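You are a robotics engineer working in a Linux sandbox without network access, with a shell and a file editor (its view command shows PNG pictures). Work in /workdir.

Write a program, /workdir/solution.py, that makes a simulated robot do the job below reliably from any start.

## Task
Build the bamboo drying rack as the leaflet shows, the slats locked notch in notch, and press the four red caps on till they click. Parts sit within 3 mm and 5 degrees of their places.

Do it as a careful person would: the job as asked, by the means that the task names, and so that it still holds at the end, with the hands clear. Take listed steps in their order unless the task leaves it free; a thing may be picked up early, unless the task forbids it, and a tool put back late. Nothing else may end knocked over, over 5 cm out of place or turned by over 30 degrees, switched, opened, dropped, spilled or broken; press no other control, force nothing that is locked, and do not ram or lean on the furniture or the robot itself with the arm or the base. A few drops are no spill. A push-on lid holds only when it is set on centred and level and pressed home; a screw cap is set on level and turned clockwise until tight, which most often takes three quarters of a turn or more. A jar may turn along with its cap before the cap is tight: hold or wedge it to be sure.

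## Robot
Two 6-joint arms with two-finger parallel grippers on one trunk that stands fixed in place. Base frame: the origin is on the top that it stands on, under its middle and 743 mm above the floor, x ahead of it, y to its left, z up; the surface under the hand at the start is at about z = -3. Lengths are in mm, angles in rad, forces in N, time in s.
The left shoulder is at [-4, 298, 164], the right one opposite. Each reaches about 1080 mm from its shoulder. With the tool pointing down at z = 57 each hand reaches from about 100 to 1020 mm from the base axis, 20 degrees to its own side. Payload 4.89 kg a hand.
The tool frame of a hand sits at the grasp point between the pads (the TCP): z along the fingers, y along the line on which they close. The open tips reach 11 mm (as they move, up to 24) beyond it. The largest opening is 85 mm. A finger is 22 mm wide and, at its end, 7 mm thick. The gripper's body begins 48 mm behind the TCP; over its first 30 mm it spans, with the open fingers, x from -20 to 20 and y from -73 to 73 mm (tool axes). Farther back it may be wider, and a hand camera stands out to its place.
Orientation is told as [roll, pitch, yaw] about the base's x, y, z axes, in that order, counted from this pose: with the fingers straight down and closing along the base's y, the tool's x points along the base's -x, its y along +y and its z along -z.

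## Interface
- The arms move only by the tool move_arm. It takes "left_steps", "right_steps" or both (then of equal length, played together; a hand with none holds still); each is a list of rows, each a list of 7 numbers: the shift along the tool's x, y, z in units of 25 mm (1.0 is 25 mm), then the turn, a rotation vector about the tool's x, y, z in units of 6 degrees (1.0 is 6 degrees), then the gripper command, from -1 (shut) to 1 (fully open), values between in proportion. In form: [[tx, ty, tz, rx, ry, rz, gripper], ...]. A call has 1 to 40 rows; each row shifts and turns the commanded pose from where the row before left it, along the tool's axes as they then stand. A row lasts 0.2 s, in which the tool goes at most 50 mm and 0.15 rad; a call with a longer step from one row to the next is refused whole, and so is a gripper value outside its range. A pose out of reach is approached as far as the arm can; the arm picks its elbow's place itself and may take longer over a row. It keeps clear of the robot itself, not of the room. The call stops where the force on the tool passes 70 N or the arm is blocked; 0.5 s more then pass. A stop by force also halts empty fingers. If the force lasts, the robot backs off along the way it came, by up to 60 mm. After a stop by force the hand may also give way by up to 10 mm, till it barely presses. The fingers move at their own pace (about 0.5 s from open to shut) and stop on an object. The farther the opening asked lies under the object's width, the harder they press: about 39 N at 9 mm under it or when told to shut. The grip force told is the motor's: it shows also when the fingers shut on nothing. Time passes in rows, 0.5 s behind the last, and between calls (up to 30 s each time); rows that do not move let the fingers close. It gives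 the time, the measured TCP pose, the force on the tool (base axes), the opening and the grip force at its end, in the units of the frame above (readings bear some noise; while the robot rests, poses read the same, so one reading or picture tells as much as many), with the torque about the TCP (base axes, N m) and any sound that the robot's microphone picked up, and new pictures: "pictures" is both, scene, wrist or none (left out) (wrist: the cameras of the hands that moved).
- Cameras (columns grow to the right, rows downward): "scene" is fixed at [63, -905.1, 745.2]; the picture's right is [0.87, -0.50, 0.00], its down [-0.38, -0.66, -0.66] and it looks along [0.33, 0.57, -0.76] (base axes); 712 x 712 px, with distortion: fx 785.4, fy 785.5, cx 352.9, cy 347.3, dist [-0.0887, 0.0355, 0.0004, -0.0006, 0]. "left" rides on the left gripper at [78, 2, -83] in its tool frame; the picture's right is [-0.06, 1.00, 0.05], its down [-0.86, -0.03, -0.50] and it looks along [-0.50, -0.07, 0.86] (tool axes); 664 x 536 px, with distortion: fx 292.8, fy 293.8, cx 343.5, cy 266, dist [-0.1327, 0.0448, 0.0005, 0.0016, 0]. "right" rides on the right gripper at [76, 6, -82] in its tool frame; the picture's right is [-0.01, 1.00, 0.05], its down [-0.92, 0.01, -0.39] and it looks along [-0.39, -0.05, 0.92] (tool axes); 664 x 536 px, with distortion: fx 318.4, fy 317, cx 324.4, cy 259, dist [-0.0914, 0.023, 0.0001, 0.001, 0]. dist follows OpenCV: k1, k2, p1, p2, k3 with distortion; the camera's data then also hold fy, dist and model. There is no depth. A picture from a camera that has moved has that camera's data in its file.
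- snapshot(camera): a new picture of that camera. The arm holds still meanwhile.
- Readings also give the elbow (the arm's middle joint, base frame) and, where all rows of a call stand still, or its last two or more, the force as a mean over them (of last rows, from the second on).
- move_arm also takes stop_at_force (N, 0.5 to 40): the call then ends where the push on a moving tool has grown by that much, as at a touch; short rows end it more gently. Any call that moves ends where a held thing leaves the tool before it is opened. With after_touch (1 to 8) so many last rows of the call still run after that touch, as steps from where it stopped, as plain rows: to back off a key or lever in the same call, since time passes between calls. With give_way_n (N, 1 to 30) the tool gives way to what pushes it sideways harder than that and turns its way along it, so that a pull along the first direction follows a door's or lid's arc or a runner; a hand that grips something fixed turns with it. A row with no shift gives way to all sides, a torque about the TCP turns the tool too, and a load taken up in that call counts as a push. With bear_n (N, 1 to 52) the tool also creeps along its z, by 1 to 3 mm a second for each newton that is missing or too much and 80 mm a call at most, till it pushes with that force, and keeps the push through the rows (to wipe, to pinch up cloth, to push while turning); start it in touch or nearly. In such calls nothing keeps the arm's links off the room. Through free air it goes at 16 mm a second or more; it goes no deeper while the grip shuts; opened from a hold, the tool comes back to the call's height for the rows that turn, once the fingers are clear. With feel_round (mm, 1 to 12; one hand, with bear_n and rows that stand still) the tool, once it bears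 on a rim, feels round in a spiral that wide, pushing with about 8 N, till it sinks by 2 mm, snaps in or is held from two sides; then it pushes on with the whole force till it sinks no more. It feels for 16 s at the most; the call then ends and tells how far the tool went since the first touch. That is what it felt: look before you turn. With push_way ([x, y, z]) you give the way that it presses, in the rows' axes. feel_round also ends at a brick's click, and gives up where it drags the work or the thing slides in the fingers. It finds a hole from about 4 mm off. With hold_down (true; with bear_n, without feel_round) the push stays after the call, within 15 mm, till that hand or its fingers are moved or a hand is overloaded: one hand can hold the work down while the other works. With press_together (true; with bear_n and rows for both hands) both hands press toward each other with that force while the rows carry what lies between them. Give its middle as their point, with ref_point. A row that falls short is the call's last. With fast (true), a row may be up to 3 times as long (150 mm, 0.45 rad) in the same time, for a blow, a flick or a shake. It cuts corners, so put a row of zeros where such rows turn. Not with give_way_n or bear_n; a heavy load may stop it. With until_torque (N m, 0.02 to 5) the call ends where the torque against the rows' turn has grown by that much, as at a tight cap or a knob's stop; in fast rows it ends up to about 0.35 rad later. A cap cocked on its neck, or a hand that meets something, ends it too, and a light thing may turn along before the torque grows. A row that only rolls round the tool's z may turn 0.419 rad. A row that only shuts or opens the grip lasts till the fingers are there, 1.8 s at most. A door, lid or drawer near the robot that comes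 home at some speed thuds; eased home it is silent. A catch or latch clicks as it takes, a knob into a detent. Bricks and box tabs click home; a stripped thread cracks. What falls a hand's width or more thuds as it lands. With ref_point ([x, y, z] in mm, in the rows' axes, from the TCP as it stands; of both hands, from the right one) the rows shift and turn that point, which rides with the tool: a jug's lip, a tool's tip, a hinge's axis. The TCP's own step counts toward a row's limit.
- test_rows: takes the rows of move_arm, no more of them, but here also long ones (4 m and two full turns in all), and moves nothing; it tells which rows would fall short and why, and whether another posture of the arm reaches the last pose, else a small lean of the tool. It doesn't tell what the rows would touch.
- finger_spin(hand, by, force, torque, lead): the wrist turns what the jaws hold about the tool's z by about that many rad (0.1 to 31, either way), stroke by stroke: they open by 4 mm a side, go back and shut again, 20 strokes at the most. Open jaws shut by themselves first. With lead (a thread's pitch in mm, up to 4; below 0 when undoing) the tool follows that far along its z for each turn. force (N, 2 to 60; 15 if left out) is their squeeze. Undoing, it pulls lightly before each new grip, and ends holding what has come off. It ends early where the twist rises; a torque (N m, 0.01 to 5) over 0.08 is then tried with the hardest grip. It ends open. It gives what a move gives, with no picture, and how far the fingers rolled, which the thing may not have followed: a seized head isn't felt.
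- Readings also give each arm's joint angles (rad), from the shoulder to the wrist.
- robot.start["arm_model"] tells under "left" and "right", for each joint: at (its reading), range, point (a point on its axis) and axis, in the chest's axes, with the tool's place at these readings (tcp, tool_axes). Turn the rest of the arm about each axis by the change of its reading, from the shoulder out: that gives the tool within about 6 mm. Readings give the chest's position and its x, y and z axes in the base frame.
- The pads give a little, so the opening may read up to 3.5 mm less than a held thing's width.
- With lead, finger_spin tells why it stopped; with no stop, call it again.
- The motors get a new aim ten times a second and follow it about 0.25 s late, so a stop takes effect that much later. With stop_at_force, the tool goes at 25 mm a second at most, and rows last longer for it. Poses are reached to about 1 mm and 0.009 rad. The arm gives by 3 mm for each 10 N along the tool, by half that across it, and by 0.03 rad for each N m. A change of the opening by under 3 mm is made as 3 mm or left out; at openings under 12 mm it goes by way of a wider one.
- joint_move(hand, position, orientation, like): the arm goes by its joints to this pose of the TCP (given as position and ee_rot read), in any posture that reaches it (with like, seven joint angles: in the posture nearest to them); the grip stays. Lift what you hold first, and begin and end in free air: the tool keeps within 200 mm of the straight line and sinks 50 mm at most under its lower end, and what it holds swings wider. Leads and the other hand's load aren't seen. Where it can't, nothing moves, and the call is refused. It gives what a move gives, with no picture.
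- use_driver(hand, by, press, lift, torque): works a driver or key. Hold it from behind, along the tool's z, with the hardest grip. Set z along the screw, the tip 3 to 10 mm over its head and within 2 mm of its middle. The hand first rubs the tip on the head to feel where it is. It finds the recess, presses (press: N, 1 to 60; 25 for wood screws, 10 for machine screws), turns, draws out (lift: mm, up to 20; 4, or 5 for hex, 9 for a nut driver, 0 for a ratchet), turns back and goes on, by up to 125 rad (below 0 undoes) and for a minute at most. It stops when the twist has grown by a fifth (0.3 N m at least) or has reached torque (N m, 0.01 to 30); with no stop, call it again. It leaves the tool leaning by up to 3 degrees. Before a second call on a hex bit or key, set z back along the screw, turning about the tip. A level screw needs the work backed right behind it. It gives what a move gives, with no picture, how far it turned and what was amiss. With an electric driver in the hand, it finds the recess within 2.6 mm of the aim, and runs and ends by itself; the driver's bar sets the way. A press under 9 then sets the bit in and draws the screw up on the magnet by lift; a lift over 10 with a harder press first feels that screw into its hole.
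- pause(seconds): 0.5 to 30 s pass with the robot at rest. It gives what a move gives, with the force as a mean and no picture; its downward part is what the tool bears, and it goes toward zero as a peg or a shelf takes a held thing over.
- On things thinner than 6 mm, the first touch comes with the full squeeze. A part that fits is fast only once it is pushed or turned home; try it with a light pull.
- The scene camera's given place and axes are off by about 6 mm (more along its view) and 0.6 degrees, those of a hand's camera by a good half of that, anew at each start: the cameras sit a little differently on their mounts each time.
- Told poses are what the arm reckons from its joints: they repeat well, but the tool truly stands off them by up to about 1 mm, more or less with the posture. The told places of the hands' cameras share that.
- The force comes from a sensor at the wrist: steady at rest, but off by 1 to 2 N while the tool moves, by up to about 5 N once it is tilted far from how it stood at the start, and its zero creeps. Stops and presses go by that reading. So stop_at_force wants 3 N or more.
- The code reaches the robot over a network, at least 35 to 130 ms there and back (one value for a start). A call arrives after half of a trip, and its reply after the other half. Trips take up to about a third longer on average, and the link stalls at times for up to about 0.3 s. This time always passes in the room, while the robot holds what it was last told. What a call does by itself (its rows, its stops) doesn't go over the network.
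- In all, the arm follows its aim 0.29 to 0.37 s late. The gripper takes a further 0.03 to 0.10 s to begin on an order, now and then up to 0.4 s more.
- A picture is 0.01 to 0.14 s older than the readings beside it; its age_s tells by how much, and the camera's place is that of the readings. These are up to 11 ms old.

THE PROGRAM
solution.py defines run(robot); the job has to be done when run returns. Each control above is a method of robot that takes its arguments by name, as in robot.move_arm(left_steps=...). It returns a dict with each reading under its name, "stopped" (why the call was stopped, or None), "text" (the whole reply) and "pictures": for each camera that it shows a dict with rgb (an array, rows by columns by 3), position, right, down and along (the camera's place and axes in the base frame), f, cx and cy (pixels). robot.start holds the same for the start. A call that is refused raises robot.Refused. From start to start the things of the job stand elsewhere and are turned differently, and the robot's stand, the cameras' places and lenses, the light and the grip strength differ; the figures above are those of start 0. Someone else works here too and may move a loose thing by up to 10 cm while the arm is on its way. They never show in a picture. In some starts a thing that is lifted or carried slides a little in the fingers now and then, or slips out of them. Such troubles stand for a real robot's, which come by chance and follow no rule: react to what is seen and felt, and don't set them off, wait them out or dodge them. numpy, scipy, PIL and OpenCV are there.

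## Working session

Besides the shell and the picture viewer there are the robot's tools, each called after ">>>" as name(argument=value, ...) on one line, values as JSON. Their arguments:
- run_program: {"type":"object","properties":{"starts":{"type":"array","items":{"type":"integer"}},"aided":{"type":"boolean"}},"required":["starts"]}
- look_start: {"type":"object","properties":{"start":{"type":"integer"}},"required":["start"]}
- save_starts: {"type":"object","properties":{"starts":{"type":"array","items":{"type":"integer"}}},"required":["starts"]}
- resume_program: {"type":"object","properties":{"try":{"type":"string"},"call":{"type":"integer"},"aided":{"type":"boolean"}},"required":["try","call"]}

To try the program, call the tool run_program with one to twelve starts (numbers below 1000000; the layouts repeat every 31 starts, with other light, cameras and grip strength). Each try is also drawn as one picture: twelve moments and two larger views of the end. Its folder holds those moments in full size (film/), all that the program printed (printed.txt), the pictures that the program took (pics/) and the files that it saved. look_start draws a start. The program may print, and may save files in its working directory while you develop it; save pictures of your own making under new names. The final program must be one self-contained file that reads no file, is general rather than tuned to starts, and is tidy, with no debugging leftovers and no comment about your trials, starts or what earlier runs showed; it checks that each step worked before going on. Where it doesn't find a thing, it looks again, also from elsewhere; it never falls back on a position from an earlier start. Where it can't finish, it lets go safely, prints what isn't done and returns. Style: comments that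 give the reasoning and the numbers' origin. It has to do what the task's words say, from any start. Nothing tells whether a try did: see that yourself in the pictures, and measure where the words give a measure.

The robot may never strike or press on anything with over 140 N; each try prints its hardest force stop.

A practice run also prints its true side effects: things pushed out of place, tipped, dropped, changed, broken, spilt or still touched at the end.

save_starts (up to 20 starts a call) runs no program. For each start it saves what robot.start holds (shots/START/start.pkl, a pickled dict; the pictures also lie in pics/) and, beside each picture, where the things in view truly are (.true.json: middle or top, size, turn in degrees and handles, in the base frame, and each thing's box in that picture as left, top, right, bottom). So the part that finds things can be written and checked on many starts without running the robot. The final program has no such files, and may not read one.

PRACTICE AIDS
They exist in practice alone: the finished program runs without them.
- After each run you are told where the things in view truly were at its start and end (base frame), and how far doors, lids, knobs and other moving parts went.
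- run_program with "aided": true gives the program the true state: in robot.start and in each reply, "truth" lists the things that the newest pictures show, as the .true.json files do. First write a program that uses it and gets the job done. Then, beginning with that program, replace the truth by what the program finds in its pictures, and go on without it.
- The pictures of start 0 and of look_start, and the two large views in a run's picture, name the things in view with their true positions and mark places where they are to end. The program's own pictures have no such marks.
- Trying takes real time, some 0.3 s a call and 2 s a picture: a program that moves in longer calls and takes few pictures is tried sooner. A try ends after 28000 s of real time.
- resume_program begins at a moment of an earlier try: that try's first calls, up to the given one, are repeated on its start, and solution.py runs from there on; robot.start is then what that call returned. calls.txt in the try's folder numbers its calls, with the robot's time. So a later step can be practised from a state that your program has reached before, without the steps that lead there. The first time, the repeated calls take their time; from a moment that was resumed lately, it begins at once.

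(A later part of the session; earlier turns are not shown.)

```bash
cd /workdir && cat src/c_arm.py
```

```text
# ------------------------------------------------------------------ the arms

OPEN = 85.0
ROW_SHIFT, ROW_TURN, MOST_ROWS = 25.0, np.radians(6), 40  # the units and the limit of move_arm
WRIST_OFFSET = 133.0  # the arm model puts the wrist this far to the side of the first joint
WRIST = (0, 0, -242)  # where the last two joints' axes meet, in the tool's frame
WRIST_ROOM = 250.0  # nearer to its own base than this, a low wrist meets the upper arm
LANE = 305.0  # x along which parts travel: half a rail (150) clear of the arms' bases (155)
HIGH = 350.0  # TCP height at which a hand passes over all that stands on the table (leaflets: 265)
CRUISE = 200.0  # and over all that stands near the lane
SHOULDER = 200.0  # the radius within which an arm's shoulder swings round its base
BERTH = 8.0  # the least gap to the shelf, whose place is known to about 5 mm
STILL = 3  # rows of 0.2 s in which the arm, some 0.35 s late, comes to rest


class Trouble(Exception):
    """A step didn't work; the text says what was seen or felt."""


def upright(x, y, z, yaw):
    """A tool pose with the fingers straight down."""
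    return flat(x, y, z, yaw) @ DOWN


def at_height(pose, z):
    return shift(z=z - pose[2, 3]) @ pose


class Arm:
    """One arm with its gripper and camera, moved by poses in the base frame."""

    def __init__(self, robot, hand):
        self.robot, self.hand, self.reply = robot, hand, robot.start
        self.side = 1 if hand == "left" else -1
        self.base = np.add(robot.start["arm_model"][hand]["point"][0], robot.start["chest position"])[:2]
        self.parking = upright(300, 380 * self.side, 560, 0)  # high enough for the other wrist to pass below
        self.aim = self.tool  # the commanded pose, from which the next row counts
        self.asked = OPEN
        self.held = None  # the part in the fingers, in the tool's frame
        self.shelf = None  # the corner of the shelf beside the table
        self.clicked = False  # whether a snap has been heard since this was last cleared
        self.mount_error, self.grey = np.eye(4), None  # what is learnt about the camera
        picture = self.picture()
        self.mount = inverse(self.tool) @ picture.told  # the camera in the tool's frame
        # How far from the fingers the picture's edge cuts the top of a held bar, 10 mm beyond the TCP.
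        edge = self.mount[:3, :3] @ [0, (picture.BORDER - picture.centre[1]) / picture.focal[1], 1]
        self.foresight = self.mount[0, 3] + (10 - self.mount[2, 3]) * edge[0] / edge[2]

    def reading(self, name):
        return np.array(self.reply[f"{self.hand}_{name}"], float)

    @property
    def tool(self):
        pose = shift(*self.reading("position"))
        pose[:3, :3] = Rotation.from_euler("xyz", self.reading("ee_rot")).as_matrix()
        return pose @ DOWN

    @property
    def opening(self):
        return float(self.reading("gripper_width").clip(0, OPEN))

    @property
    def load(self):
        """The held part in the base frame."""
        return self.held.at(self.tool @ self.held.pose)

    def picture(self):
        return Picture(self.reply["pictures"][self.hand], self.hand, self.tool, self.opening,
                       self.mount_error, self.grey)

    def easy_yaw(self, pose):
        """The yaw at which the last joint stands in the middle of its range, at this pose's place."""
        dx, dy = apply(pose, WRIST)[:2] - self.base
        return np.arctan2(dy, dx) + self.side * np.arcsin(min(1, WRIST_OFFSET / np.hypot(dx, dy)))

    def wrist_turn(self, pose):
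        return wrap(heading(pose @ DOWN) - self.easy_yaw(pose))

    def yaw(self, pose):
        """A pose's yaw, counted so that going from one to another never passes the last joint's end."""
        return self.easy_yaw(pose) + self.wrist_turn(pose)

    def wrist_radius(self, pose):
        return norm(apply(pose, WRIST)[:2] - self.base)

    def balls(self, pose):
        """The arm at this tool pose as centres and radii: its forearm, the three wrist joints, the flange,
        the palm, the knuckles and the camera. The wrist's links are 100 and 127 long in the arm model."""
        ahead, left = turn(z=self.easy_yaw(pose))[:3, :2].T
        link = np.cross(pose[:3, 2], left)
        middle = apply(pose, WRIST) - 100 * link / norm(link)
        outer = middle + 127 * self.side * left
        hand = [WRIST, (0, 0, -150), (0, 0, -90), (0, 45, -75), (0, -45, -75), self.mount[:3, 3]]
        centres = np.vstack([outer - np.outer((200, 150, 100, 50, 0), ahead), middle, apply(pose, hand)])
        return centres, np.array([45, 45, 45, 45, 63, 50, 50, 42, 42, 30, 30, 35])

    def berth(self, pose):
        """How far the arm keeps off the shelf and the other arm's shoulder, seen from above."""
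        centres, radii = self.balls(pose)
        gaps = norm(centres[:, :2] - self.base * [1, -1]) - SHOULDER
        if self.shelf is not None:
            along, off, _ = apply(inverse(self.shelf), centres).T
            gaps = np.minimum(gaps, np.hypot(np.minimum(along, 0), np.maximum(off, 0)))
        return (gaps - radii).min()

    def path(self, start, goals, pace, turn_pace):
        """Poses along straight lines through the goals, at most so many mm and rad apart."""
        poses = [start]
        for goal in goals:
            start = poses[-1]
            yaws = self.yaw(start), self.yaw(goal)
            leans = [turn(z=-yaw) @ turn(*rotvec(pose)) for yaw, pose in zip(yaws, (start, goal))]
            way, swing, lean = goal[:3, 3] - start[:3, 3], yaws[1] - yaws[0], rotvec(leans[0].T @ leans[1])
            count = int(np.ceil(max(norm(way) / pace, (abs(swing) + norm(lean)) / turn_pace) - 1e-6))
            poses += [flat(*start[:3, 3] + share * way, yaws[0] + share * swing) @ leans[0] @ turn(*share * lean)
                      for share in np.arange(1, count + 1) / max(count, 1)]
        return poses

    def route(self, goal):
        """Waypoints to a goal: up, along the lane and down.

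        The lane runs as near the robot as its own body allows, which keeps hand and load off the
        leaflets at the back of the table."""
        z, load = max(self.aim[2, 3], goal[2, 3]), self.held.pose if self.held else np.eye(4)
        if norm((goal - self.aim)[:2, 3]) < 130 and abs(self.yaw(goal) - self.yaw(self.aim)) < 0.5:
            return [at_height(self.aim, z), at_height(goal, z), goal]
        start, end = (at_height(pose, np.clip(pose[2, 3], min(z, CRUISE), HIGH)) for pose in (self.aim, goal))
        straight, bends = self.path(start, [end], 85, 0.42), []
        for pose, yaw in zip(straight, np.linspace(self.yaw(start), self.yaw(end), len(straight))):
            choices = [shift(x=LANE - (pose @ load)[0, 3] + dx) @ pose for dx in sorted(range(-150, 151, 10), key=abs)]
            pose = max(choices, key=lambda choice: min(
                0, self.wrist_radius(choice) - WRIST_ROOM, self.berth(choice) - 3 * BERTH))
            wrist_turn = yaw - self.easy_yaw(pose)
            bends.append(turn_about(pose[:3, 3], z=np.clip(wrist_turn, -2.9, 2.9) - wrist_turn) @ pose)
        return [start, *bends, end, goal]

    def rows(self, poses):
        units = np.repeat([ROW_SHIFT, ROW_TURN], 3)
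        steps = [untwist(inverse(a) @ b) / units for a, b in zip(poses, poses[1:])]
        return {f"{self.hand}_steps": [[*step.tolist(), float(2 * self.asked / OPEN - 1)] for step in steps]}

    def can_follow(self, goals):
        """Does the way through these goals keep off the shelf and the robot, and stay in reach?"""
        if min(map(self.berth, self.path(goals[0], goals[1:], 25, 0.2))) < min(BERTH, self.berth(self.aim) - 3):
            return False
        poses = self.path(self.aim, goals, 150, 0.8) + [goals[-1]]
        try:
            return "short" not in self.robot.test_rows(**self.rows(poses[:MOST_ROWS + 1]))["text"]
        except self.robot.Refused:
            return False

    def move(self, goals=(), pace=45.0, still=0, **options):
        """Go through the goals at `pace` mm a row. Gives why the arm stopped early, if it did."""
        poses = self.path(self.aim, goals, pace, 0.14)  # a row may go 50 mm and 0.15 rad
        poses += poses[-1:] * max(still, 2 - len(poses))
        pictures = options.pop("pictures", "none")
        while len(poses) > 1:
            now, poses = poses[:MOST_ROWS + 1], poses[MOST_ROWS:]
            try:
                self.reply = self.robot.move_arm(**self.rows(now), **options,
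                                                 pictures="none" if len(poses) > 1 else pictures)
            except self.robot.Refused as refusal:
                raise Trouble(f"a move was refused: {refusal}") from refusal
            self.aim = now[-1]
            self.clicked |= any(word in str(self.reply.get("heard")) for word in ("snap", "click"))
            if self.reply["stopped"] or "bear_n" in options:
                self.aim, poses = self.tool, []
            if self.held and self.opening < 5:  # no part is thinner than 11 mm, and the pads give by 3.5
                self.held = None
                raise Trouble("the part has slipped out of the fingers")
        return self.reply["stopped"]

    def go(self, *goals, **options):
        """A move through free air, where any stop is trouble."""
        for tolerance in (1.6 if "still" in options else 3, 3):  # at rest a pose is reached to about 1 mm
            stopped = self.move(goals, **options)
            if stopped:
                raise Trouble(f"the {self.hand} arm stopped: {stopped}")
            miss = untwist(inverse(self.tool) @ self.aim)
            if norm(miss[:3]) < tolerance and norm(miss[3:]) < 0.03:
                return
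            # After a touch or a press the commanded pose is known only roughly; free air shows it.
            goals, self.aim = [self.aim], self.tool
        raise Trouble(f"the {self.hand} arm fell short")

    def trim(self, goal):
        """Bring both ends of the held part to where the goal puts them, as far as the arm's 1 mm steps allow."""
        self.go(goal, pace=10, still=STILL)
        for _ in range(4):
            miss = apply(goal, self.held.ends) - self.load.ends
            say('   trim', (miss @ self.load.pose[:3, :2]).ravel())  #DEV
            if (abs(miss @ self.load.pose[:3, :2]) < (0.5, 0.8)).all():  # the play lengthwise, and across
                break
            lean = turn_about(self.load.middle, *0.7 * rotvec(goal @ inverse(self.tool)))
            self.go(shift(*0.8 * miss.mean(0)) @ lean @ self.aim, still=STILL)

    def look(self, *goals, **options):
        """Go there, come to rest (a picture is up to 0.14 s older than its pose) and take a picture."""
        self.go(*goals, still=STILL, pictures="wrist", **options)
        picture = self.picture()
        if self.grey is None:
            self.grey = picture.grey
        return picture

    def grip(self, opening):
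        self.asked = float(np.clip(opening, 0, OPEN))
        self.move(still=STILL)

    def feel(self, goal, force, pace=1.0):
        """Creep to the goal unless something pushes back that hard. At 1 mm a row the arm's delay
        carries it on by under 2 mm, which adds about 5 N."""
        return self.move([goal], pace=pace, still=2, stop_at_force=force)

    def bear_down(self, force, rows, **options):
        self.move(still=rows, bear_n=force, push_way=(-UP @ self.aim[:3, :3]).tolist(), **options)

    def viewpoint(self, x, y, z, yaw, slant):
        """The tool pose that puts the camera at x, y, z, looking `slant` off the plumb line toward `yaw`."""
        along = self.mount[:3, 2]
        pose = turn(z=yaw) @ turn(y=np.arctan2(-along[0], along[2]) - slant) @ DOWN
        return shift(*np.array([x, y, z]) - (pose @ self.mount)[:3, 3]) @ pose
```

```bash
cd /workdir && sed -n 1,430p src/d_job.py
```

```text
# ------------------------------------------------------------------ the job

COUNT = {"long": 4, "short": 4, "rail": 2, "cap": 4}
NAME = {"long": "long slat", "short": "short slat", "rail": "rail", "cap": "cap"}
TRIES = 8  # for each seat; standing up a fallen part may take several
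SURVEY_Z = 430.0  # from here a camera's 90 degrees span the table's depth
SURVEY_SHIFTS = (0, 35, -35)  # half the zigzag's width, so that a repeated survey has all new viewpoints
LOOK = 130.0  # TCP height over the table for a look at one part
CARRY = 78.0  # a carried part's height over the table: clear of the capped pegs, 67 at the most
TIP_GAP = 2.5  # the finger tips stay this far over a part's underside
# A bar is held this far from its middle: between two notches, so that the fingers pass between the
# slats below, and with the camera over its end.
HOLD_X = {"long": 50, "short": 40, "rail": 45}
ASIDE = {"long": 40, "short": 26, "rail": 30, "cap": 14}  # so far off its seat, that end shows against the table
LEANS = np.radians([0, 12, 24])  # each step moves the wrist 55 mm, for a seat too near an arm's base
# So near its seat a part can only go home: a short slat's teeth are then between the long slats,
# and a cap is on its peg.
ENGAGED = {"long": 2.5, "short": 8.0, "rail": 2.5, "cap": 7.0}


def hold_at(x, lean, roll=0.0):
    """The tool's pose over a part's footing when it holds the part at x, leaning along and rolled across it."""
    tips = TIP_GAP + 11 * abs(np.sin(lean)) + 20 * abs(np.sin(roll))  # the opened tips span 22 x 40 mm
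    return shift(x, 0, tips) @ turn(x=roll) @ turn(y=lean) @ shift(z=tip_reach(0)) @ DOWN


# A cap is tipped over by swinging the hand from this lean to 55 degrees the other way: the camera
# leaves less room on its side.
TIPPING_HOLD = hold_at(0, np.radians(-35))


def finger_tips(tool, y):
    return apply(tool, [(0, side * y, tip_reach(2 * y)) for side in (-1, 1)])


def tip_hulls(tool, y):
    """The last 12 mm of each finger, which pass beside a part."""
    z = tip_reach(2 * y)
    return [apply(tool, corners((-11, side * y, z - 12), (11, side * (y + 12), z))) for side in (-1, 1)]


def spins(part):
    """The turns about the plumb line that leave a part the same to the fingers."""
    step = 180 if part.kind != "cap" else 90 if part.stance % 2 else 15
    return [turn(z=angle) for angle in np.radians(np.arange(0, 360, step))]


def opening_for(part, hold):
    """The opening that clears the part by 4 mm a side."""
    return 8 + (part.size[1] if part.kind == "cap" else abs(hold[:3, 1]) @ part.size)


class Job:
    """The two arms, what is known of the things on the table, and the steps of the work."""

    def __init__(self, robot):
        self.arms = {hand: Arm(robot, hand) for hand in ("right", "left")}
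        self.active = self.arms["right"]  # the arm at work
        self.frame = None
        self.seated = []  # parts in the rack, in the frame's axes
        self.loose = []  # parts seen lying about, in the base frame
        self.vacated = []  # parts as they lay before they were taken: the table is known to be bare there
        self.snags = []  # where finger tips were when the hand met something unforeseen
        self.doubted = []  # parts whose close look has already called for a new survey

    @property
    def table(self):
        return self.frame.pose[2, 3]

    @property
    def scale(self):
        return self.frame.scale

    @property
    def rack(self):
        return [self.frame] + [part.at(self.frame.pose @ part.pose) for part in self.seated]

    def seats(self):
        """The leaflet's steps: every part at its place in the frame's axes."""
        places = ([("long", 0, y, 0) for y in LONG_SEATS] + [("short", x, 0, np.pi / 2) for x in SHORT_SEATS]
                  + [("rail", 0, y, 0) for y in (-PEG_Y, PEG_Y)]
                  + [("cap", x, y, 0) for x in (-PEG_X, PEG_X) for y in (-PEG_Y, PEG_Y)])
        return [Body(kind, flat(*np.array([x, y, SEAT_Z[kind]]) * self.scale, yaw), self.scale)
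                for kind, x, y, yaw in places]

    def around(self, part):
        """All that is known to be on the table besides this part."""
        return self.rack + [other for other in self.loose if other.kind != part.kind or not other.overlaps(part)]

    # ---------------------------------------------------------- getting about

    @staticmethod
    def leave_start(arm):
        """Park a hand before the shelf's place is known. From over the table it first swings inward and
        then draws back along its forearm; from beside the table it draws back first and then swings."""
        goals = [at_height(arm.aim, HIGH)]
        dx, dy = arm.aim[:2, 3] - arm.base
        bearing = np.arctan2(dy, dx)
        if arm.side * bearing > 0.5:
            goals += [shift(*arm.base + 210 * np.array([np.cos(angle), np.sin(angle)]), HIGH) @ turn(*rotvec(arm.aim))
                      for angle in np.linspace(bearing, 0, 6)]
        elif arm.side * bearing > -0.5:
            goals.append(turn_about([*arm.base, 0], z=-0.15 * arm.side) @ goals[0])
            spare = max(0, np.sqrt(max(0, dx ** 2 + dy ** 2 - WRIST_OFFSET ** 2)) - 200)
            goals.append(shift(*-spare * turn(z=arm.easy_yaw(goals[1]))[:3, 0]) @ goals[1])
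        arm.go(*goals, at_height(arm.parking, HIGH), arm.parking)

    def other(self, arm):
        return self.arms["left" if arm.hand == "right" else "right"]

    @staticmethod
    def park(arm):
        if norm((arm.aim - arm.parking)[:3, 3]) > 5:
            arm.go(*arm.route(arm.parking))

    def use(self, arm):
        """One arm works at a time; the other waits in front of its own base."""
        self.park(self.other(arm))
        self.active = arm
        return arm

    def by_nearness(self, y):
        """The arms, the one nearer to this y first; in doubt, the one at work."""
        return sorted(self.arms.values(), key=lambda arm: -arm.side * y - 80 * (arm is self.active))

    def reaches(self, arm, *tools):
        """Can this arm come down to these tool poses, one after the other, with 8 mm to spare?

        The robot is asked only if the last joint stays 0.3 rad short of half a turn, and the wrist
        between where the arm is folded up and where it is stretched out."""
        return (all(abs(arm.wrist_turn(tool)) < 2.85 and 225 < arm.wrist_radius(tool) < 880
                    and arm.berth(tool) > BERTH for tool in tools)
                and self.use(arm).can_follow(arm.route(at_height(tools[0], self.table + LOOK))
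                                             + [shift(z=-8) @ tool for tool in tools]))

    # ---------------------------------------------------------- looking

    def views(self, hand, *viewpoints):
        """Pictures from those of the viewpoints (x, y, z, yaw and slant in degrees) that the arm can get to."""
        arm, pictures = self.use(self.arms[hand]), []
        for x, y, z, yaw, slant in viewpoints:
            goal = arm.viewpoint(x, y, z, *np.radians([yaw, slant]))
            goals = arm.route(goal) if arm.aim[2, 3] < 160 or arm.berth(arm.aim) < 30 else [goal]
            if arm.can_follow([arm.aim, *goals]):
                pictures.append(arm.look(*goals))
        return pictures

    def overview(self, dx):
        """Pictures that show each place within the arms' reach twice or more, in a zigzag from left to right.
        With dx the whole zigzag lies that much farther out, for a look from elsewhere."""
        right = self.arms["right"]

        def line(*stops):
            return [(x + dx, y, SURVEY_Z, 90, slant) for x, y, slant in stops]

        pictures = self.views("left", *line((400, 170, 10), (330, 330, 10)))
        pictures += self.views("right", *line((330, 20, 10), (400, -130, 10), (330, -260, 0)))
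        for y in (-260, -190):  # looking outward from well inside the table, where no shelf can be
            outward = self.views("right", *line((280, y, -35), (365, y, -35), (450, y, -35)))
            if right.shelf is None:
                self.note_shelf(outward)
            if right.shelf is not None:
                return pictures + outward + self.views("right", *line((400, -400, -10), (330, -500, -15)))
        return pictures + outward

    def note_shelf(self, pictures):
        shelf = find_shelf([picture for picture in pictures if picture.pose[1, 2] < -0.45])  # those that look outward
        if shelf is not None:
            say('shelf', shelf[:2, 3], np.degrees(heading(shelf)))  #DEV
            for arm in self.arms.values():
                arm.shelf = shelf

    def measure(self, dx):
        """Find the frame, the table's height, the kit's size, how the cameras sit, and the parts."""
        pictures = self.overview(dx)
        # A rough search is enough: the table is within 1 cm of z = -5, and kits differ by some percent.
        score, frame = max((find_frame(picture, -5, (0.93, 0.97, 1.01, 1.05, 1.09)) for picture in pictures[:5]),
                           key=lambda found: found[0], default=(0, None))
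        if score < 0.8:
            raise Trouble("no frame in view")
        x, y = frame.pose[:2, 3]
        close = []
        for hand, side in (("right", -1), ("left", 1)):
            close += self.views(hand, (x + 20, y - 20 * side, 300, 90 * side, 12), (x - 10, y, 280, 0, 12),
                                (x + 20, y + 60 * side, 260, -90 * side, 25))
        frame, errors = calibrate(frame, pictures + close, dict.fromkeys(self.arms, np.eye(4)), 10)
        say('calibrated', frame.pose[:3, 3], frame.match, score, len(pictures), len(close))  #DEV
        if frame.match < 0.65:
            raise Trouble("the pictures don't agree on the frame's place")

        # Pictures give the table's height to a few mm, a touch inside the frame to half a mm.
        arm = self.active
        arm.asked = 0
        arm.go(upright(x, y, frame.pose[2, 3] + LOOK, -np.pi / 2))
        arm.move([at_height(arm.aim, frame.pose[2, 3] + tip_reach(0) + 12)], pace=5, stop_at_force=6)
        table = self.touch(arm, 26, 4)
        arm.go(at_height(arm.aim, table + LOOK))
        arm.asked = OPEN
        if abs(table - frame.pose[2, 3]) > 8:
            raise Trouble("the table isn't felt where the pictures show it")
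        self.frame, errors = calibrate(frame.at(at_height(frame.pose, table)), pictures + close, errors, 0.3)
        say('calibrated', self.frame.pose[:3, 3], self.frame.match, self.scale)  #DEV
        for hand, error in errors.items():
            self.arms[hand].mount_error = error
        self.note_shelf(pictures)
        self.take_stock(pictures)

    @staticmethod
    def touch(arm, depth, force):
        """Lower the shut fingers till they bear on something; gives its height."""
        arm.feel(shift(z=-depth) @ arm.aim, force)
        return arm.tool[2, 3] - tip_reach(0)

    def confirmed(self, part, pictures):
        """A part counts only if two pictures show it at the same place, which rules out those on the leaflet."""
        return sum(shows(picture, part, self.around(part)) for picture in pictures) > 1

    def take_stock(self, pictures):
        """Find the parts that aren't in the rack yet. Any that may have fallen gets a closer look."""
        untouched = not self.vacated
        self.loose = [part for part in self.loose if self.confirmed(part, pictures)]
        for kind in COUNT:
            def missing():
                return COUNT[kind] > sum(part.kind == kind for part in self.seated + self.loose)

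            known = self.rack + self.loose
            seen = sightings(pictures, kind, self.table, self.scale, known) if missing() else []
            parts = [identify(guess, pictures, self.table, known) for guess in seen]
            for g, p in list(zip(seen, parts))[:0 if untouched else 3]: say('  sighted', kind, g.middle, g.match, '->', p.middle, p.stance, p.all.round().astype(int).tolist(), getattr(p, 'ratios', ''))  #DEV
            for part in distinct((guess.match + part.match, part) for guess, part in zip(seen, parts)):
                if not missing() or part.match < 0.4 or any(other.overlaps(part) for other in self.loose):
                    continue
                if untouched and part.stance == 0 and self.lies_flat(part) and self.confirmed(part, pictures):
                    self.loose.append(part)
                elif part := self.inspect(part, pictures):
                    self.loose.append(part)

    def inspect(self, part, overview=()):
        """Look at a part from close by and from several sides. Gives it as it lies; None if it is no such part."""
        pictures, known = [], self.rack + self.loose
        for arm in self.by_nearness(part.middle[1]):
            for yaw in np.radians([-110, -55, 0, 55, 110] if len(pictures) < 3 else []):
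                tools = [shift(*dodge) @ upright(*part.middle + LOOK * UP, yaw) @ shift(35)
                         for dodge in ((0, 0), (-45, 0), (0, 50), (50, 0), (0, 100), (50, 60), (110, 20))]
                tool = next((tool for tool in tools if self.reaches(arm, tool)), None)
                if tool is not None:
                    pictures.append(arm.look(*arm.route(tool)))
        if len(pictures) < 3:
            pictures += overview
        if not pictures:
            return None
        guess = triangulate(part.at(part.pose @ part.footing()), part.middle + SURVEY_Z * UP, pictures,
                            [votes(picture, part.kind, known) for picture in pictures], self.table)
        part = identify(guess, pictures, self.table, known)
        say('  inspected', len(pictures), part.kind, guess.middle, guess.match, '->', part.middle, part.stance, np.degrees(np.arcsin((part.pose @ part.footing())[2, :2])), part.all.round().astype(int).tolist(), getattr(part, 'ratios', ''))  #DEV
        dump(pictures[-1], [part, *known])  #DEV
        fresh = not any(other.overlaps(part) for other in known[1:])
        return part if fresh and part.match > 0.65 and self.confirmed(part, pictures) else None

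    def track_frame(self, pictures, others=(), guess=None):
        """Fit the rack to the pictures and keep its place. Gives the fit, or None if it isn't there."""
        guess = guess or self.frame
        frame = fit(guess, pictures, [10, 10, 0.3, 0.002, 0.002, 0.05], others, 8, riders=self.seated)
        say('  frame', untwist(inverse(self.frame.pose) @ frame.pose) * MR, frame.match)  #DEV
        dump(pictures[-1], [frame, *others] + [p.at(frame.pose @ p.pose) for p in self.seated])  #DEV
        if frame.match < 0.5:
            return None
        self.frame = self.frame.at(flat(*frame.pose[:2, 3], self.table, heading(frame.pose)))
        return frame

    def locate_frame(self, pictures, others=()):
        """Find the rack in pictures from high up, wherever it has been moved to."""
        if self.track_frame(pictures, others):
            return True
        colours = {"frame"} | {part.kind for part in self.seated if part.kind == "rail"}
        found = [find_frame(picture, self.table, [self.scale], colours, others) for picture in pictures[:5]]
        for _, guess in sorted(found, key=lambda entry: -entry[0]):
            if np.cos(heading(guess.pose) - heading(self.frame.pose)) < 0:
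                guess.pose = guess.pose @ turn(z=np.pi)
            if self.track_frame(pictures, others, guess):
                return True
        return False

    def seek_frame(self, arm):
        """Rise with the part in hand and look for the rack."""
        y = self.frame.pose[1, 3]
        for goal in (at_height(arm.aim, HIGH), upright(LANE, y - 90, HIGH, 0), upright(LANE, y + 90, HIGH, 0)):
            goals = arm.route(goal)
            if arm.can_follow(goals) and self.locate_frame([arm.look(*goals)], [arm.load]):
                return
        raise Trouble("the frame isn't in view")

    # ---------------------------------------------------------- planning

    def usual_hold(self, arm, kind, lean):
        """The hold for building. It keeps a slat's end, or a rail's hole, 6 mm inside the camera's view.
        It leans at least enough to put the camera 4 mm short of the bar's end: the end face is then
        hidden, and the end shows as a single edge."""
        if kind == "cap":
            return hold_at(0, lean)
        end = SIZE[kind][0] / 2 * self.scale
        mark = (PEG_X + HOLE_RADIUS) * self.scale if kind == "rail" else end
        x = max(HOLD_X[kind] * self.scale, mark + 6 - arm.foresight)
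        overhang = x + arm.mount[0, 3] + 4 - end
        return hold_at(-x, max(lean, overhang / (tip_reach(0) - arm.mount[2, 3])))

    def room(self, arm, part, hold):
        """The least gap between the hand, opened round the part, and the things around it."""
        tool, y = part.pose @ hold, opening_for(part, hold) / 2
        z = tip_reach(2 * y)
        profile = (y, z), (y + 7.5, z), (y + 12, z - 8), (y + 17, z - 37), (72, 2 * z - 97)  # from tip to knuckle
        fingers = apply(tool, [(x, side * out, along) for x in (-11, -4, 4, 11) for side in (-1, 1)
                               for a, b in zip(profile, profile[1:]) for out, along in np.linspace(a, b, 8)])
        centres, radii = arm.balls(tool)
        points, radii = np.r_[fingers, centres], np.r_[np.zeros(len(fingers)), radii]
        return min((points[:, 2] - radii).min() - self.table + 1,
                   *(norm(finger_tips(tool, y) - snag).min() - 12 for snag in self.snags),
                   *(other.gap(points, radii) for other in self.around(part)))

    def hover(self, seat):
        """Where a part is held for the last look: over its seat, and a little aside."""
        return at_height(self.frame.pose @ seat.pose @ shift(ASIDE[seat.kind] * self.scale), self.table + CARRY)

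    def top_of(self, seat, lean):
        """The tool's pose when its shut tips, or their lower edge, touch the middle of a seated part."""
        return (self.frame.pose @ seat.pose @ shift(z=seat.size[2]) @ turn(y=lean)
                @ shift(-10 * np.sign(lean), 0, tip_reach(0)) @ DOWN)

    def facing(self, arm, seat, lean):
        """The seat, turned the way round in which this arm can best fill it; None if it can't."""
        hold = self.usual_hold(arm, seat.kind, lean)

        def cost(turned):
            tool = self.frame.pose @ turned.pose @ hold
            blind = norm((tool @ arm.mount)[:2, 3] - self.frame.pose[:2, 3]) / 15  # a camera outside the frame
            return abs(arm.wrist_turn(tool)) + blind * (seat.kind == "cap")

        for turned in sorted((seat.at(seat.pose @ spin) for spin in spins(seat)), key=cost):
            tools = self.hover(turned) @ hold, self.frame.pose @ turned.pose @ hold, self.top_of(turned, lean)
            if self.reaches(arm, *tools):
                return turned
        return None

    def plan(self, part, seat, lean):
        """The arm that can both take the part and seat it, and which way round for each; or None."""
        for arm in self.by_nearness(0.7 * part.pose[1, 3] + 0.3 * (self.frame.pose @ seat.pose)[1, 3]):
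            hold = self.usual_hold(arm, part.kind, lean)

            def cost(turned):
                # Keep the camera, or the wrist of a leaning hand, on the robot's side, off the leaflet.
                away = abs(heading(turned.pose @ hold @ DOWN))
                return abs(away - np.pi / 2 * (lean > 0)) + max(0, 3 - self.room(arm, turned, hold))

            parts = sorted((part.at(part.pose @ spin) for spin in spins(part)), key=cost)
            taken = next((turned for turned in parts
                          if self.room(arm, turned, hold) > 1 and self.reaches(arm, turned.pose @ hold)), None)
            seated = taken and self.facing(arm, seat, lean)
            if seated:
                return arm, taken, seated
        return None

    def holds(self, part):
        """Arms and holds for a part that lies awkwardly, as near its middle and as upright as can be: first
        the best of all, then the best with finger room for each other arm and way round."""
        footing, options, given = part.footing(), [], set()
        reach, height = max(3, part.size[0] / 2 - 10), abs(footing[:3, 2]) @ part.size
        for arm, (way, spin), x, lean, roll in itertools.product(
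                self.arms.values(), enumerate(spins(part)), np.linspace(-reach, reach, 3 if part.kind == "cap" else 15),
                np.radians(range(-14, 36, 7)), np.radians([0] if part.kind == "cap" else range(-20, 21, 10))):
            grip = hold_at(x, lean, roll)
            hold = footing @ spin @ grip
            tool = part.pose @ hold
            radius = arm.wrist_radius(tool)
            if apply(grip, [0, 0, tip_reach(0)])[2] < height - 4 and 240 < radius < 880:  # 4 mm of pad on the part
                # 3 degrees of lean cost as much as 10 mm off the middle; lack of room outweighs both.
                cost = (abs(x) / 10 + 20 * np.arccos(min(1, -tool[2, 2])) + 30 * abs(roll) + abs(heading(tool @ DOWN))
                        + radius / 60 + 2 * max(0, 280 - radius) + max(0, 3 * BERTH - arm.berth(tool))
                        + 20 * max(0, 3 - self.room(arm, part, hold)))
                options.append((cost, arm, way, hold))
        for _, arm, way, hold in sorted(options, key=lambda option: option[0]):
            if ((arm, way) not in given and (not given or self.room(arm, part, hold) > 1)
                    and self.reaches(arm, part.pose @ hold)):
                say('  any hold', arm.hand, part.kind, part.stance, part.middle, untwist(inverse(footing) @ hold @ DOWN)[:3], np.degrees(np.arcsin((inverse(footing) @ hold)[:2, 2])), 'berth', arm.berth(part.pose @ hold), 'room', self.room(arm, part, hold))  #DEV
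                given.add((arm, way))
                yield arm, hold
        if not given:
            raise Trouble("neither arm reaches the part")

    def free_spots(self, part):
        """Footings on the table with finger room for this part, where one at least about as long has lain."""
        for aside, left in itertools.product((0, 20, -20), self.vacated):
            spare = (left.size[0] - part.size[0]) / 2 + 8
            for along in (x for x in (0, -35, 35, -70, 70, -105, 105) if abs(x) < spare):
                spot = left.pose @ left.footing() @ shift(along, aside)
                spine = np.linspace(*part.at(spot).ends, 21)
                if all(other.gap(spine) > part.size[1] / 2 + 10 for other in self.rack + self.loose):
                    yield spot

    def landing(self, arm, part, hold, quarters=None, suits=bool):
        """The part as this arm can lay it down with this hold, in a stance and in a way that suits;
        None if there is no such place."""
        yaw = arm.yaw(part.pose @ hold)
        for spot in self.free_spots(part):
            laid = [part.at(spot @ spin @ inverse(part.footing(quarters))) for spin in spins(part.at(spot))]
            for there in sorted(laid, key=lambda there: abs(arm.yaw(there.pose @ hold) - yaw)):
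                if self.room(arm, there, hold) > 0 and suits(there) and self.reaches(arm, there.pose @ hold):
                    return there
        return None

    def round_the_rack(self, arm, goal):
        """A way for a cap that skirts the rack on its far side: one that fell through the slats would be lost."""
        start, goal = at_height(arm.aim, goal[2, 3]), goal
        caps = [(pose @ arm.held.pose)[:2, 3] - self.frame.pose[:2, 3] for pose in (start, goal)]
        bearings = [np.arctan2(y, x) for x, y in caps]
        lean, goals = turn(z=-arm.yaw(goal)) @ turn(*rotvec(goal)), [start]
        for share in np.linspace(0, 1, 2 + int(abs(bearings[1] - bearings[0]) / 0.2))[:-1]:
            outward = turn(z=np.interp(share, (0, 1), bearings))[:3, 0]
            reach = 1 / max(abs(outward @ self.frame.pose[:3, :2]) / (self.frame.size[:2] / 2 + 25))
            pose = turn(z=np.interp(share, (0, 1), (arm.yaw(start), arm.yaw(goal)))) @ lean
            place = self.frame.pose[:3, 3] + reach * outward - (pose @ arm.held.pose)[:3, 3]
            goals.append(at_height(shift(*place) @ pose, goal[2, 3]))
        return goals + [goal] if arm.can_follow(goals + [goal]) else arm.route(goal)

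    # ---------------------------------------------------------- handling a part

    def refind(self, part, picture, reach):
        """The part where this picture shows it, within `reach` px of where it was thought to be."""
        others, axes = self.around(part), abs(part.footing()[:3, :3])
        slack = np.r_[axes @ [reach, reach, 0.3], axes @ [0.001, 0.001, 0.001 if part.kind == "cap" else 0.05]]
        seen = fit(part, [picture], slack, others, reach)
```

```bash
cd /workdir && sed -n 430,840p src/d_job.py
```

```text
        seen = fit(part, [picture], slack, others, reach)
        share = colour_share(seen, picture, others)
        say('  part', untwist(inverse(part.pose) @ seen.pose) * MR, seen.match, share, seen.spread[0])  #DEV
        dump(picture, [seen])  #DEV
        # Shade or a neighbour may take half of its edges and colour; a moved part loses one or the other wholly.
        if min(seen.match, share[0]) < 0.35:
            raise Trouble("the part isn't where it was")
        return seen

    def check_site(self, part, hold, picture):
        """See to what a fit can't tell: that nothing has been moved under the fingers, where it would wedge
        them, and that a bar hasn't been moved along its own edges. A doubt calls for one new survey; if
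        that finds the part in the same place, the fingers feel their way."""
        spaces, ends_early = tip_hulls(part.pose @ hold, opening_for(part, hold) / 2), False
        if part.kind != "cap":
            x, y, z = part.size / [2, 2, 1]
            spaces += [apply(part.pose, corners((side * x, -y, z), (side * (x + 20), y, z))) for side in (-1, 1)]
            ends_early = not coloured_to_end(part, picture)
        filled = max(clutter(picture, space, [part, *self.around(part)]) for space in spaces) > 1 / 3
        say('  clutter', np.array([clutter(picture, space, [part, *self.around(part)]) for space in spaces]), ends_early)  #DEV
        if (filled or ends_early) and not any(map(part.overlaps, self.doubted)):
            self.doubted.append(part)
            raise Trouble("the part, or something next to it, seems to have been moved")

    def close_on(self, arm, part, hold):
        """Advance the opened fingers over the part and shut them."""
        tool = part.pose @ hold
        stopped = arm.move([tool @ shift(z=-20), tool], pace=1, stop_at_force=6)
        if stopped and norm((arm.tool - tool)[:3, 3]) > 4:  # any higher, and the pads would miss a rail's middle
            self.snags += list(finger_tips(tool, opening_for(part, hold) / 2))
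            raise Trouble("the fingers met something beside the part")
        arm.grip(0)
        across = hold[:3, 1] if part.kind == "cap" else hold[:3, 1].round()
        width = part.size[1] if part.kind == "cap" else abs(across) @ part.size
        if abs(arm.opening - width) > 2.8:  # a slat on its side would be 4 mm wider
            raise Trouble(f"the fingers shut to {arm.opening:.0f} mm, not to the part's {width:.0f}")
        # The pads square the part up and centre it; along them it stays as it lay.
        held = part.at(twist(untwist(inverse(arm.tool) @ tool) * [1, 0, 1, 0, 1, 0]) @ inverse(hold))
        held.pose = turn_about(held.middle, *np.cross(across @ hold[:3, :3], [0, 1, 0])) @ held.pose
        arm.held, arm.clicked = held.at(shift(y=-held.middle[1]) @ held.pose), False

    def pick(self, arm, part, hold):
        """Look at the part from above and again from close by, then take it."""
        self.loose = self.around(part)[len(self.rack):]  # after any trouble it is to be found afresh
        self.use(arm).asked = OPEN
        part = self.refind(part, arm.look(*arm.route(at_height(part.pose @ hold, self.table + LOOK))), 8)
        arm.asked = opening_for(part, hold)
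        picture = arm.look(part.pose @ hold @ shift(z=-24), pace=25)
        part = self.refind(part, picture, 3)
        self.check_site(part, hold, picture)
        self.close_on(arm, part, hold)
        if self.lies_flat(part):
            self.vacated.append(part)

    def lies_flat(self, part):
        footing = part.pose @ part.footing()
        return abs(footing[2, 3] - self.table) < 2.5 and footing[2, 2] > 0.99

    @staticmethod
    def let_go(arm):
        """Open just enough to clear the part, so as not to push its neighbours, and draw back."""
        arm.held = None
        arm.grip(arm.opening + 7.5)
        arm.go(arm.aim @ shift(z=-30), pace=10)

    def set_down(self, arm, there, lift=CARRY):
        """Carry the held part to a free place, feel for the table and let go."""
        tool = there.pose @ inverse(arm.held.pose)
        arm.go(*arm.route(shift(z=lift) @ tool), pace=30)
        if not arm.move([shift(z=10) @ tool], pace=5, stop_at_force=5):
            arm.feel(shift(z=-2) @ tool, 5)
        say('  set down', there.middle, there.stance, arm.tool[2, 3] - tool[2, 3])  #DEV
        if arm.tool[2, 3] - tool[2, 3] > 6:
            self.vacated = [left for left in self.vacated if left.gap([there.middle]) > 20]
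            raise Trouble("the part met something on its way down to the table")
        self.let_go(arm)
        self.loose.append(there)

    def relocate(self, part, suits=bool):
        """Move the part to a free place that suits, and give it as it lies there; None if there is none."""
        self.loose.remove(part)
        for arm, hold in self.holds(part):
            if there := self.landing(arm, part, hold, suits=suits):
                self.pick(arm, part, hold)
                self.set_down(arm, there)
                return there
        self.loose.append(part)
        return None

    # ---------------------------------------------------------- righting a fallen part

    def meetings(self, giver, bar, hold):
        """Ways to pass the bar on with a quarter turn toward upright: its pose in the air, the other
        hand's hold and its place afterwards. Each hand leans 45 degrees toward its own side."""
        taker = self.other(giver)
        x = apply(hold, [0, 0, tip_reach(0)])[0]
        x -= np.copysign(80 * self.scale, x)  # the hands are 75 wide
        for step, spin in itertools.product({1: (-1,), 2: (-1, 1), 3: (1,)}[bar.stance], spins(bar)):
            new_hold = bar.footing(bar.stance + step) @ shift(x) @ spin @ hold_at(0, 0)
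            there = self.landing(taker, bar, new_hold, bar.stance + step)
            if not there:
                continue
            ys = sorted(range(-240, 241, 60), key=lambda y: abs(y - there.middle[1]))
            halfway = inverse(bar.footing(bar.stance + step / 2))
            for y, yaw in itertools.product(ys, np.radians([0, 180, 25, 205, -25, 155])):
                aloft = bar.at(flat(LANE + 15, y, self.table + CARRY, yaw) @ halfway)
                if (giver.side * (aloft.pose @ hold)[1, 2] < 0 and giver.berth(aloft.pose @ hold) > 3 * BERTH
                        and self.reaches(taker, aloft.pose @ new_hold @ shift(z=-50), aloft.pose @ new_hold)):
                    yield aloft, new_hold, there

    def roll_over(self, bar):
        """Give a bar a quarter turn about its length. One hand can't: it would have to lie on the table."""
        self.loose.remove(bar)
        for giver, hold, aloft, new_hold, there in (
                (arm, grip, *meeting) for arm, grip in self.holds(bar) for meeting in self.meetings(arm, bar, grip)):
            if self.reaches(giver, aloft.pose @ hold, aloft.pose @ hold @ shift(z=-50)):
                break
        else:
            raise Trouble("the hands find no place to turn the part over")
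        say('  hand over', aloft.middle, np.degrees(heading(aloft.pose @ hold @ DOWN)), np.degrees(heading(aloft.pose @ new_hold @ DOWN)), there.middle)  #DEV
        self.pick(giver, bar, hold)
        picture = giver.look(*giver.route(aloft.pose @ inverse(giver.held.pose)), pace=30)
        self.check_hold(giver, picture, lengthwise=False)
        taker = self.other(giver)
        taker.asked = opening_for(bar, new_hold) + 12  # the arms disagree by up to 2 mm
        taker.go(*taker.route(giver.load.pose @ new_hold @ shift(z=-50)), still=STILL)
        self.close_on(taker, giver.load, new_hold)
        self.let_go(giver)
        giver.go(giver.aim @ shift(z=-20))
        self.set_down(self.use(taker), there)

    def tipping(self, cap):
        """The arm, the cap as it faces that arm and as it lies afterwards, for a quarter turn on the spot."""
        for arm, spin in itertools.product(self.by_nearness(cap.middle[1]), spins(cap)):
            before = cap.at(cap.pose @ spin)
            if before.stance == 3 or not self.lies_flat(before):
                continue
            after = cap.at(before.pose @ before.footing() @ inverse(before.footing(before.stance - 1)))
            hold = before.footing() @ TIPPING_HOLD
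            tools = before.pose @ hold, after.pose @ hold, after.pose @ hold @ shift(z=-30)
            # So low a hand has to stay between the camera's pole and the leaflet, and off the pots on the left.
            x, y, z = np.concatenate([arm.balls(tool)[0][4:] for tool in tools]).T
            if (((x > 140) & (x < 350 + 0.7 * z) & ((y < 150) | (z > 110))).all()
                    and min(self.room(arm, before, hold), self.room(arm, after, shift(z=2) @ hold)) > 0
                    and self.reaches(arm, *tools)):
                return arm, before, after
        return None

    def tip_over(self, cap):
        """Give a cap a quarter turn toward upright, or first move it to where there is room for that."""
        plan = self.tipping(cap)
        if plan:
            arm, before, after = plan
            say('  tipping', arm.hand, before.stance, before.middle, np.degrees(heading(before.pose @ before.footing())))  #DEV
            self.pick(arm, before, before.footing() @ TIPPING_HOLD)
            self.set_down(arm, after, lift=20)
        elif not self.relocate(cap, self.tipping):
            raise Trouble("there is no room to stand the cap up")

    def tidy(self):
        """Stand up on the table every part that has fallen over or lies on something, the topmost first."""
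        for _ in range(TRIES):
            strays = [part for part in self.loose if part.stance or not self.lies_flat(part)]
            if not strays:
                return
            part = max(strays, key=lambda stray: stray.middle[2])
            if part.stance:
                (self.tip_over if part.kind == "cap" else self.roll_over)(part)
            elif not self.relocate(part):
                raise Trouble("there is no free place for a fallen part")
            part = self.inspect(self.loose.pop())
            if not part:
                raise Trouble("the part doesn't lie where it was put down")
            self.loose.append(part)
        raise Trouble("a part doesn't stay upright")

    # ---------------------------------------------------------- building

    @staticmethod
    def check_hold(arm, picture, lengthwise=True):
        """Measure how the part lies in the fingers now: it may slide between the pads and pivot about them.
        Its place along its length is needed for building, but not for passing it on."""
        part = arm.load
        slack = [[3, 0.5, 0.5], [0.001] * 3] if part.kind == "cap" else [[10, 1, 1.5], [0.003, 0.1, 0.01]]
        slack = (slack @ abs(arm.held.pose[:3, :3].round())).ravel()
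        pads = apply(inverse(arm.held.pose), [0, 0, tip_reach(0) - 7])
        fits = [fit(part, [picture], slack, reach=reach, pivot=pads) for reach in (4, 16, 40)]
        # Of a cap only two arcs show between the fingers, and one is enough.
        fits = [seen for seen in fits if seen.match > (0.3 if part.kind == "cap" else 0.5)]
        if lengthwise:  # an edge across it has to fix that place: its own, not one in the background
            fits = [seen for seen in fits if seen.spread[0] < 1.5 and coloured_to_end(seen, picture)]
        if not fits:
            raise Trouble("the part doesn't lie in the fingers as it was taken")
        seen = max(fits, key=lambda fitted: fitted.match)
        say('  held', untwist(inverse(part.pose) @ seen.pose) * MR, seen.match, seen.spread * MR, arm.opening, len(fits))  #DEV
        arm.held = seen.at(inverse(arm.tool) @ seen.pose)

    def line_up(self, arm, seat, lean):
        """Bring the held part over the mouth of its seat. Part and frame are measured in the same
        picture, so that the errors in the camera's and the arm's poses drop out."""
        for _ in range(3):
            goal = self.hover(seat) @ inverse(arm.held.pose)
            skirt = seat.kind == "cap" and norm((goal - arm.aim)[:2, 3]) > 40
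            picture = arm.look(*(self.round_the_rack(arm, goal) if skirt else arm.route(goal)), pace=30)
            self.check_hold(arm, picture)
            frame = self.track_frame([picture], [arm.load])
            if frame:
                break
            self.seek_frame(arm)
            if not self.reaches(arm, self.frame.pose @ seat.pose @ inverse(arm.held.pose), self.top_of(seat, lean)):
                raise Trouble("the frame has been moved out of this hold's reach")
        else:
            raise Trouble("the frame can't be made out from close by")
        depth = (MOUTH_Z[seat.kind] - SEAT_Z[seat.kind]) * self.scale
        goal = shift(z=depth + 4) @ frame.pose @ seat.pose @ inverse(arm.held.pose)
        arm.go(at_height(goal, arm.aim[2, 3]))
        arm.trim(goal)

    def height(self, arm, seat):
        """How far the held part stands over its seat, measured where the fingers hold it."""
        return apply(arm.load.pose, [inverse(arm.held.pose)[0, 3], 0, 0])[2] - (self.frame.pose @ seat.pose)[2, 3]

    def lay_in(self, arm, seat):
        """Lower the lined-up bar into its seat by feel. Gives whether it went in."""
        along = (self.frame.pose @ seat.pose)[:3, 0]
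        for attempt in range(1 if seat.kind == "rail" else 3):
            if attempt:
                # A slat caught by one end pivots in the fingers, till its other end rests on the floor
                # of its pocket (or, for a short one, on the long slats, 10 mm up). The hand is left
                # higher than halfway if it is the near end that is caught. Move away from that end.
                near_end = self.height(arm, seat) > (8.0 if seat.kind == "long" else 12.3) * self.scale
                arm.move([shift(*(1.4 if near_end else -1.4) * along) @ arm.aim], pace=0.7)
            felt = arm.feel(shift(z=-self.height(arm, seat) - 5) @ arm.aim, 10)
            say('  inserted', self.height(arm, seat), arm.reading('force'))  #DEV
            if self.height(arm, seat) < ENGAGED[seat.kind] * self.scale:
                return bool(felt)
        return False

    def push_on(self, arm, seat):
        """Feel the lined-up cap onto its peg and push it down. Gives whether it went on."""
        for attempt in range(4):
            if attempt:
                arm.bear_down(10, STILL, feel_round=5)
            arm.feel(shift(z=min(0, 4 - self.height(arm, seat))) @ arm.aim, 10)
            say('  inserted', self.height(arm, seat), arm.reading('force'))  #DEV
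            if arm.clicked or self.height(arm, seat) < ENGAGED["cap"] * self.scale:
                # The last 4 mm get a steady push, which keeps the cap on the rail while it clicks:
                # after a stop by force the hand would give way and draw it up again.
                arm.bear_down(15, 6)
                say('  pushed', self.height(arm, seat), arm.reading('force'))  #DEV
                # A cap that has clicked must never be lifted: the rack would come with it. One that
                # hasn't may slide a few mm in the fingers, but beside the rail it sinks by 12 or more.
                return arm.clicked or self.height(arm, seat) > -8
        return False

    def choose(self, seat):
        """The arm, the part, the seat as that arm faces it, and how far the hand has to lean."""
        parts = sorted((part for part in self.loose if part.kind == seat.kind),
                       key=lambda part: norm(part.middle - apply(self.frame.pose, seat.middle)))
        if not parts:
            raise Trouble("no such part is in view")
        for lean in LEANS:
            if not any(self.facing(arm, seat, lean) for arm in self.by_nearness(parts[0].middle[1])):
                continue
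            for part in parts:
                if plan := self.plan(part, seat, lean):
                    return *plan, lean
            # Too near an arm's base or the shelf for the usual hold: move it somewhere better first.
            part = self.relocate(parts[0], lambda there: self.plan(there, seat, lean))
            if plan := part and self.plan(part, seat, lean):
                return *plan, lean
        raise Trouble("neither arm reaches both the part and its seat")

    def bring(self, seat):
        """Take a part of the seat's kind, put it in and press it home."""
        arm, part, seat, lean = self.choose(seat)
        say(seat.kind, arm.hand, part.pose[:2, 3], np.degrees(heading(part.pose)), np.degrees(heading(self.frame.pose @ seat.pose)), lean, arm.berth(part.pose @ self.usual_hold(arm, part.kind, lean)))  #DEV
        self.pick(arm, part, self.usual_hold(arm, part.kind, lean))
        for _ in range(3):
            self.line_up(arm, seat, lean)
            above = arm.aim[2, 3]
            if (self.push_on if seat.kind == "cap" else self.lay_in)(arm, seat):
                break
            arm.go(at_height(arm.aim, above), pace=3)
        else:
            raise Trouble("the part doesn't go into its seat")
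        self.let_go(arm)
        if not self.press(arm, seat, lean):
            self.seated.pop()
            raise Trouble("the frame has moved while the part was put in")

    def press(self, arm, seat, lean):
        """Press the part home with the shut fingers, and feel that it stands at the right height.
        Gives the rack as it is seen afterwards; None if it is no longer there."""
        top = self.top_of(seat, lean)
        arm.asked = 0
        arm.go(*arm.route(at_height(top, max(arm.aim[2, 3], top[2, 3] + 16))), pace=20, still=STILL)
        arm.feel(shift(z=-6) @ top, 15)
        proud = arm.tool[2, 3] - top[2, 3]
        say('  proud', proud, arm.reading('force'))  #DEV
        for force in (25, 38, 52):  # push fits take up to 45 N
            if -2.5 < proud < 8 and (proud > 2 or seat.kind == "cap" and not arm.clicked):
                arm.bear_down(force, 10)
                proud = arm.tool[2, 3] - top[2, 3]
                say('  pressed', proud, arm.reading('force'))  #DEV
        arm.go(shift(z=20) @ arm.aim, pace=10)
        arm.asked = OPEN
        # A cap stays wherever it clicks, so it gets the task's whole 3 mm, plus the touch's half a mm.
        if abs(proud) > (3.5 if seat.kind == "cap" else 2.5):
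            raise Trouble(f"the part stands {proud:.0f} mm off its seat's height")
        picture = arm.look(at_height(arm.aim, self.table + LOOK + 10))
        self.seated.append(seat)
        return self.track_frame([picture])

    def press_if_in(self, seat):
        """Press home a part that lies in this seat already. Gives whether there was one."""
        target = seat.at(self.frame.pose @ seat.pose)
        for part in self.loose:
            if (part.kind == seat.kind and part.stance == 0 and norm((part.middle - target.middle)[:2]) < 3
                    and target.overlaps(part)):
                for lean, arm in itertools.product(LEANS, self.by_nearness(part.middle[1])):
                    if turned := self.facing(arm, seat, lean):
                        self.loose.remove(part)
                        arm.clicked = False
                        self.press(arm, turned, lean)
                        return True
        return False

    # ---------------------------------------------------------- the whole

    def free_hands(self):
        """After trouble: lift the hands clear, the empty one first, and set down what the other holds."""
        for arm in sorted(self.arms.values(), key=lambda arm: bool(arm.held)):
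            if arm.held and not arm.clicked and not self.other(arm).held:
                there = self.landing(arm, arm.load, inverse(arm.held.pose), arm.held.at(DOWN @ arm.held.pose).stance)
                if there:
                    self.set_down(arm, there)
                else:  # onto whatever is below
                    arm.feel(at_height(arm.aim, self.table + tip_reach(0)), 5, pace=2)
            if arm.asked == 0:
                self.let_go(arm)
            elif arm.asked < OPEN and arm.aim[2, 3] < LOOK:
                arm.go(arm.aim @ shift(z=-30), pace=10)
            if arm.aim[2, 3] < LOOK:
                arm.go(at_height(arm.aim, LOOK), pace=20)
            arm.asked = OPEN

    def install(self, seat):
        """Fill one seat. Each further try begins with a new survey, from other viewpoints than the last."""
        for attempt in range(TRIES):
            try:
                if attempt:
                    self.free_hands()
                    pictures = self.overview(SURVEY_SHIFTS[(attempt - 1) % 3])
                    self.locate_frame(pictures)
                    self.take_stock(pictures)
                    if self.press_if_in(seat):
                        return
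                self.tidy()
                return self.bring(seat)
            except Trouble as trouble:
                print(f"{NAME[seat.kind]}: {trouble}")
                say('TROUBLE', trouble)  #DEV
        raise Trouble(f"a {NAME[seat.kind]} isn't in after {TRIES} tries")

    def build(self):
        """Survey the table, from elsewhere if that fails, then fill the seats in the leaflet's order."""
        for dx in SURVEY_SHIFTS:
            try:
                self.free_hands()
                # The arm that reaches farther across goes first, out of the way of the other's elbow.
                for arm in sorted(self.arms.values(), key=lambda arm: arm.side * arm.aim[1, 3]):
                    self.leave_start(arm)
                self.measure(dx)
                break
            except Trouble as trouble:
                print(f"survey: {trouble}")
        else:
            raise Trouble("the kit can't be made out")
        for seat in self.seats():
            if ONLY and seat.kind not in ONLY: continue  #DEV
            self.install(seat)

    def retire(self):
        """Park both hands, once it is sure that they hold nothing."""
        self.free_hands()
        self.park(self.use(self.active))

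    def report(self):
        """Tell what is done and what isn't."""
        left = {kind: COUNT[kind] - sum(part.kind == kind for part in self.seated) for kind in COUNT}
        if any(left.values()):
            print("Not done. Still to fit: " + ", ".join(f"{n} x {NAME[kind]}" for kind, n in left.items() if n))
        else:
            print("The rack is built and its four caps are pressed on.")


def run(robot):
    """Build the rack. In any case end with both hands empty and parked, and say what isn't done."""
    robot = Recorder(robot)  #DEV
    job = Job(robot)
    JOB[:] = [job]  #DEV
    for step in (job.build, job.free_hands, job.retire):
        try:
            step()
        except Exception as error:  # whatever went wrong, the hands still have to let go and clear off
            print(f"Stopped: {error}")
            import traceback; say(traceback.format_exc())  #DEV
    job.report()
    robot.close()  #DEV
```

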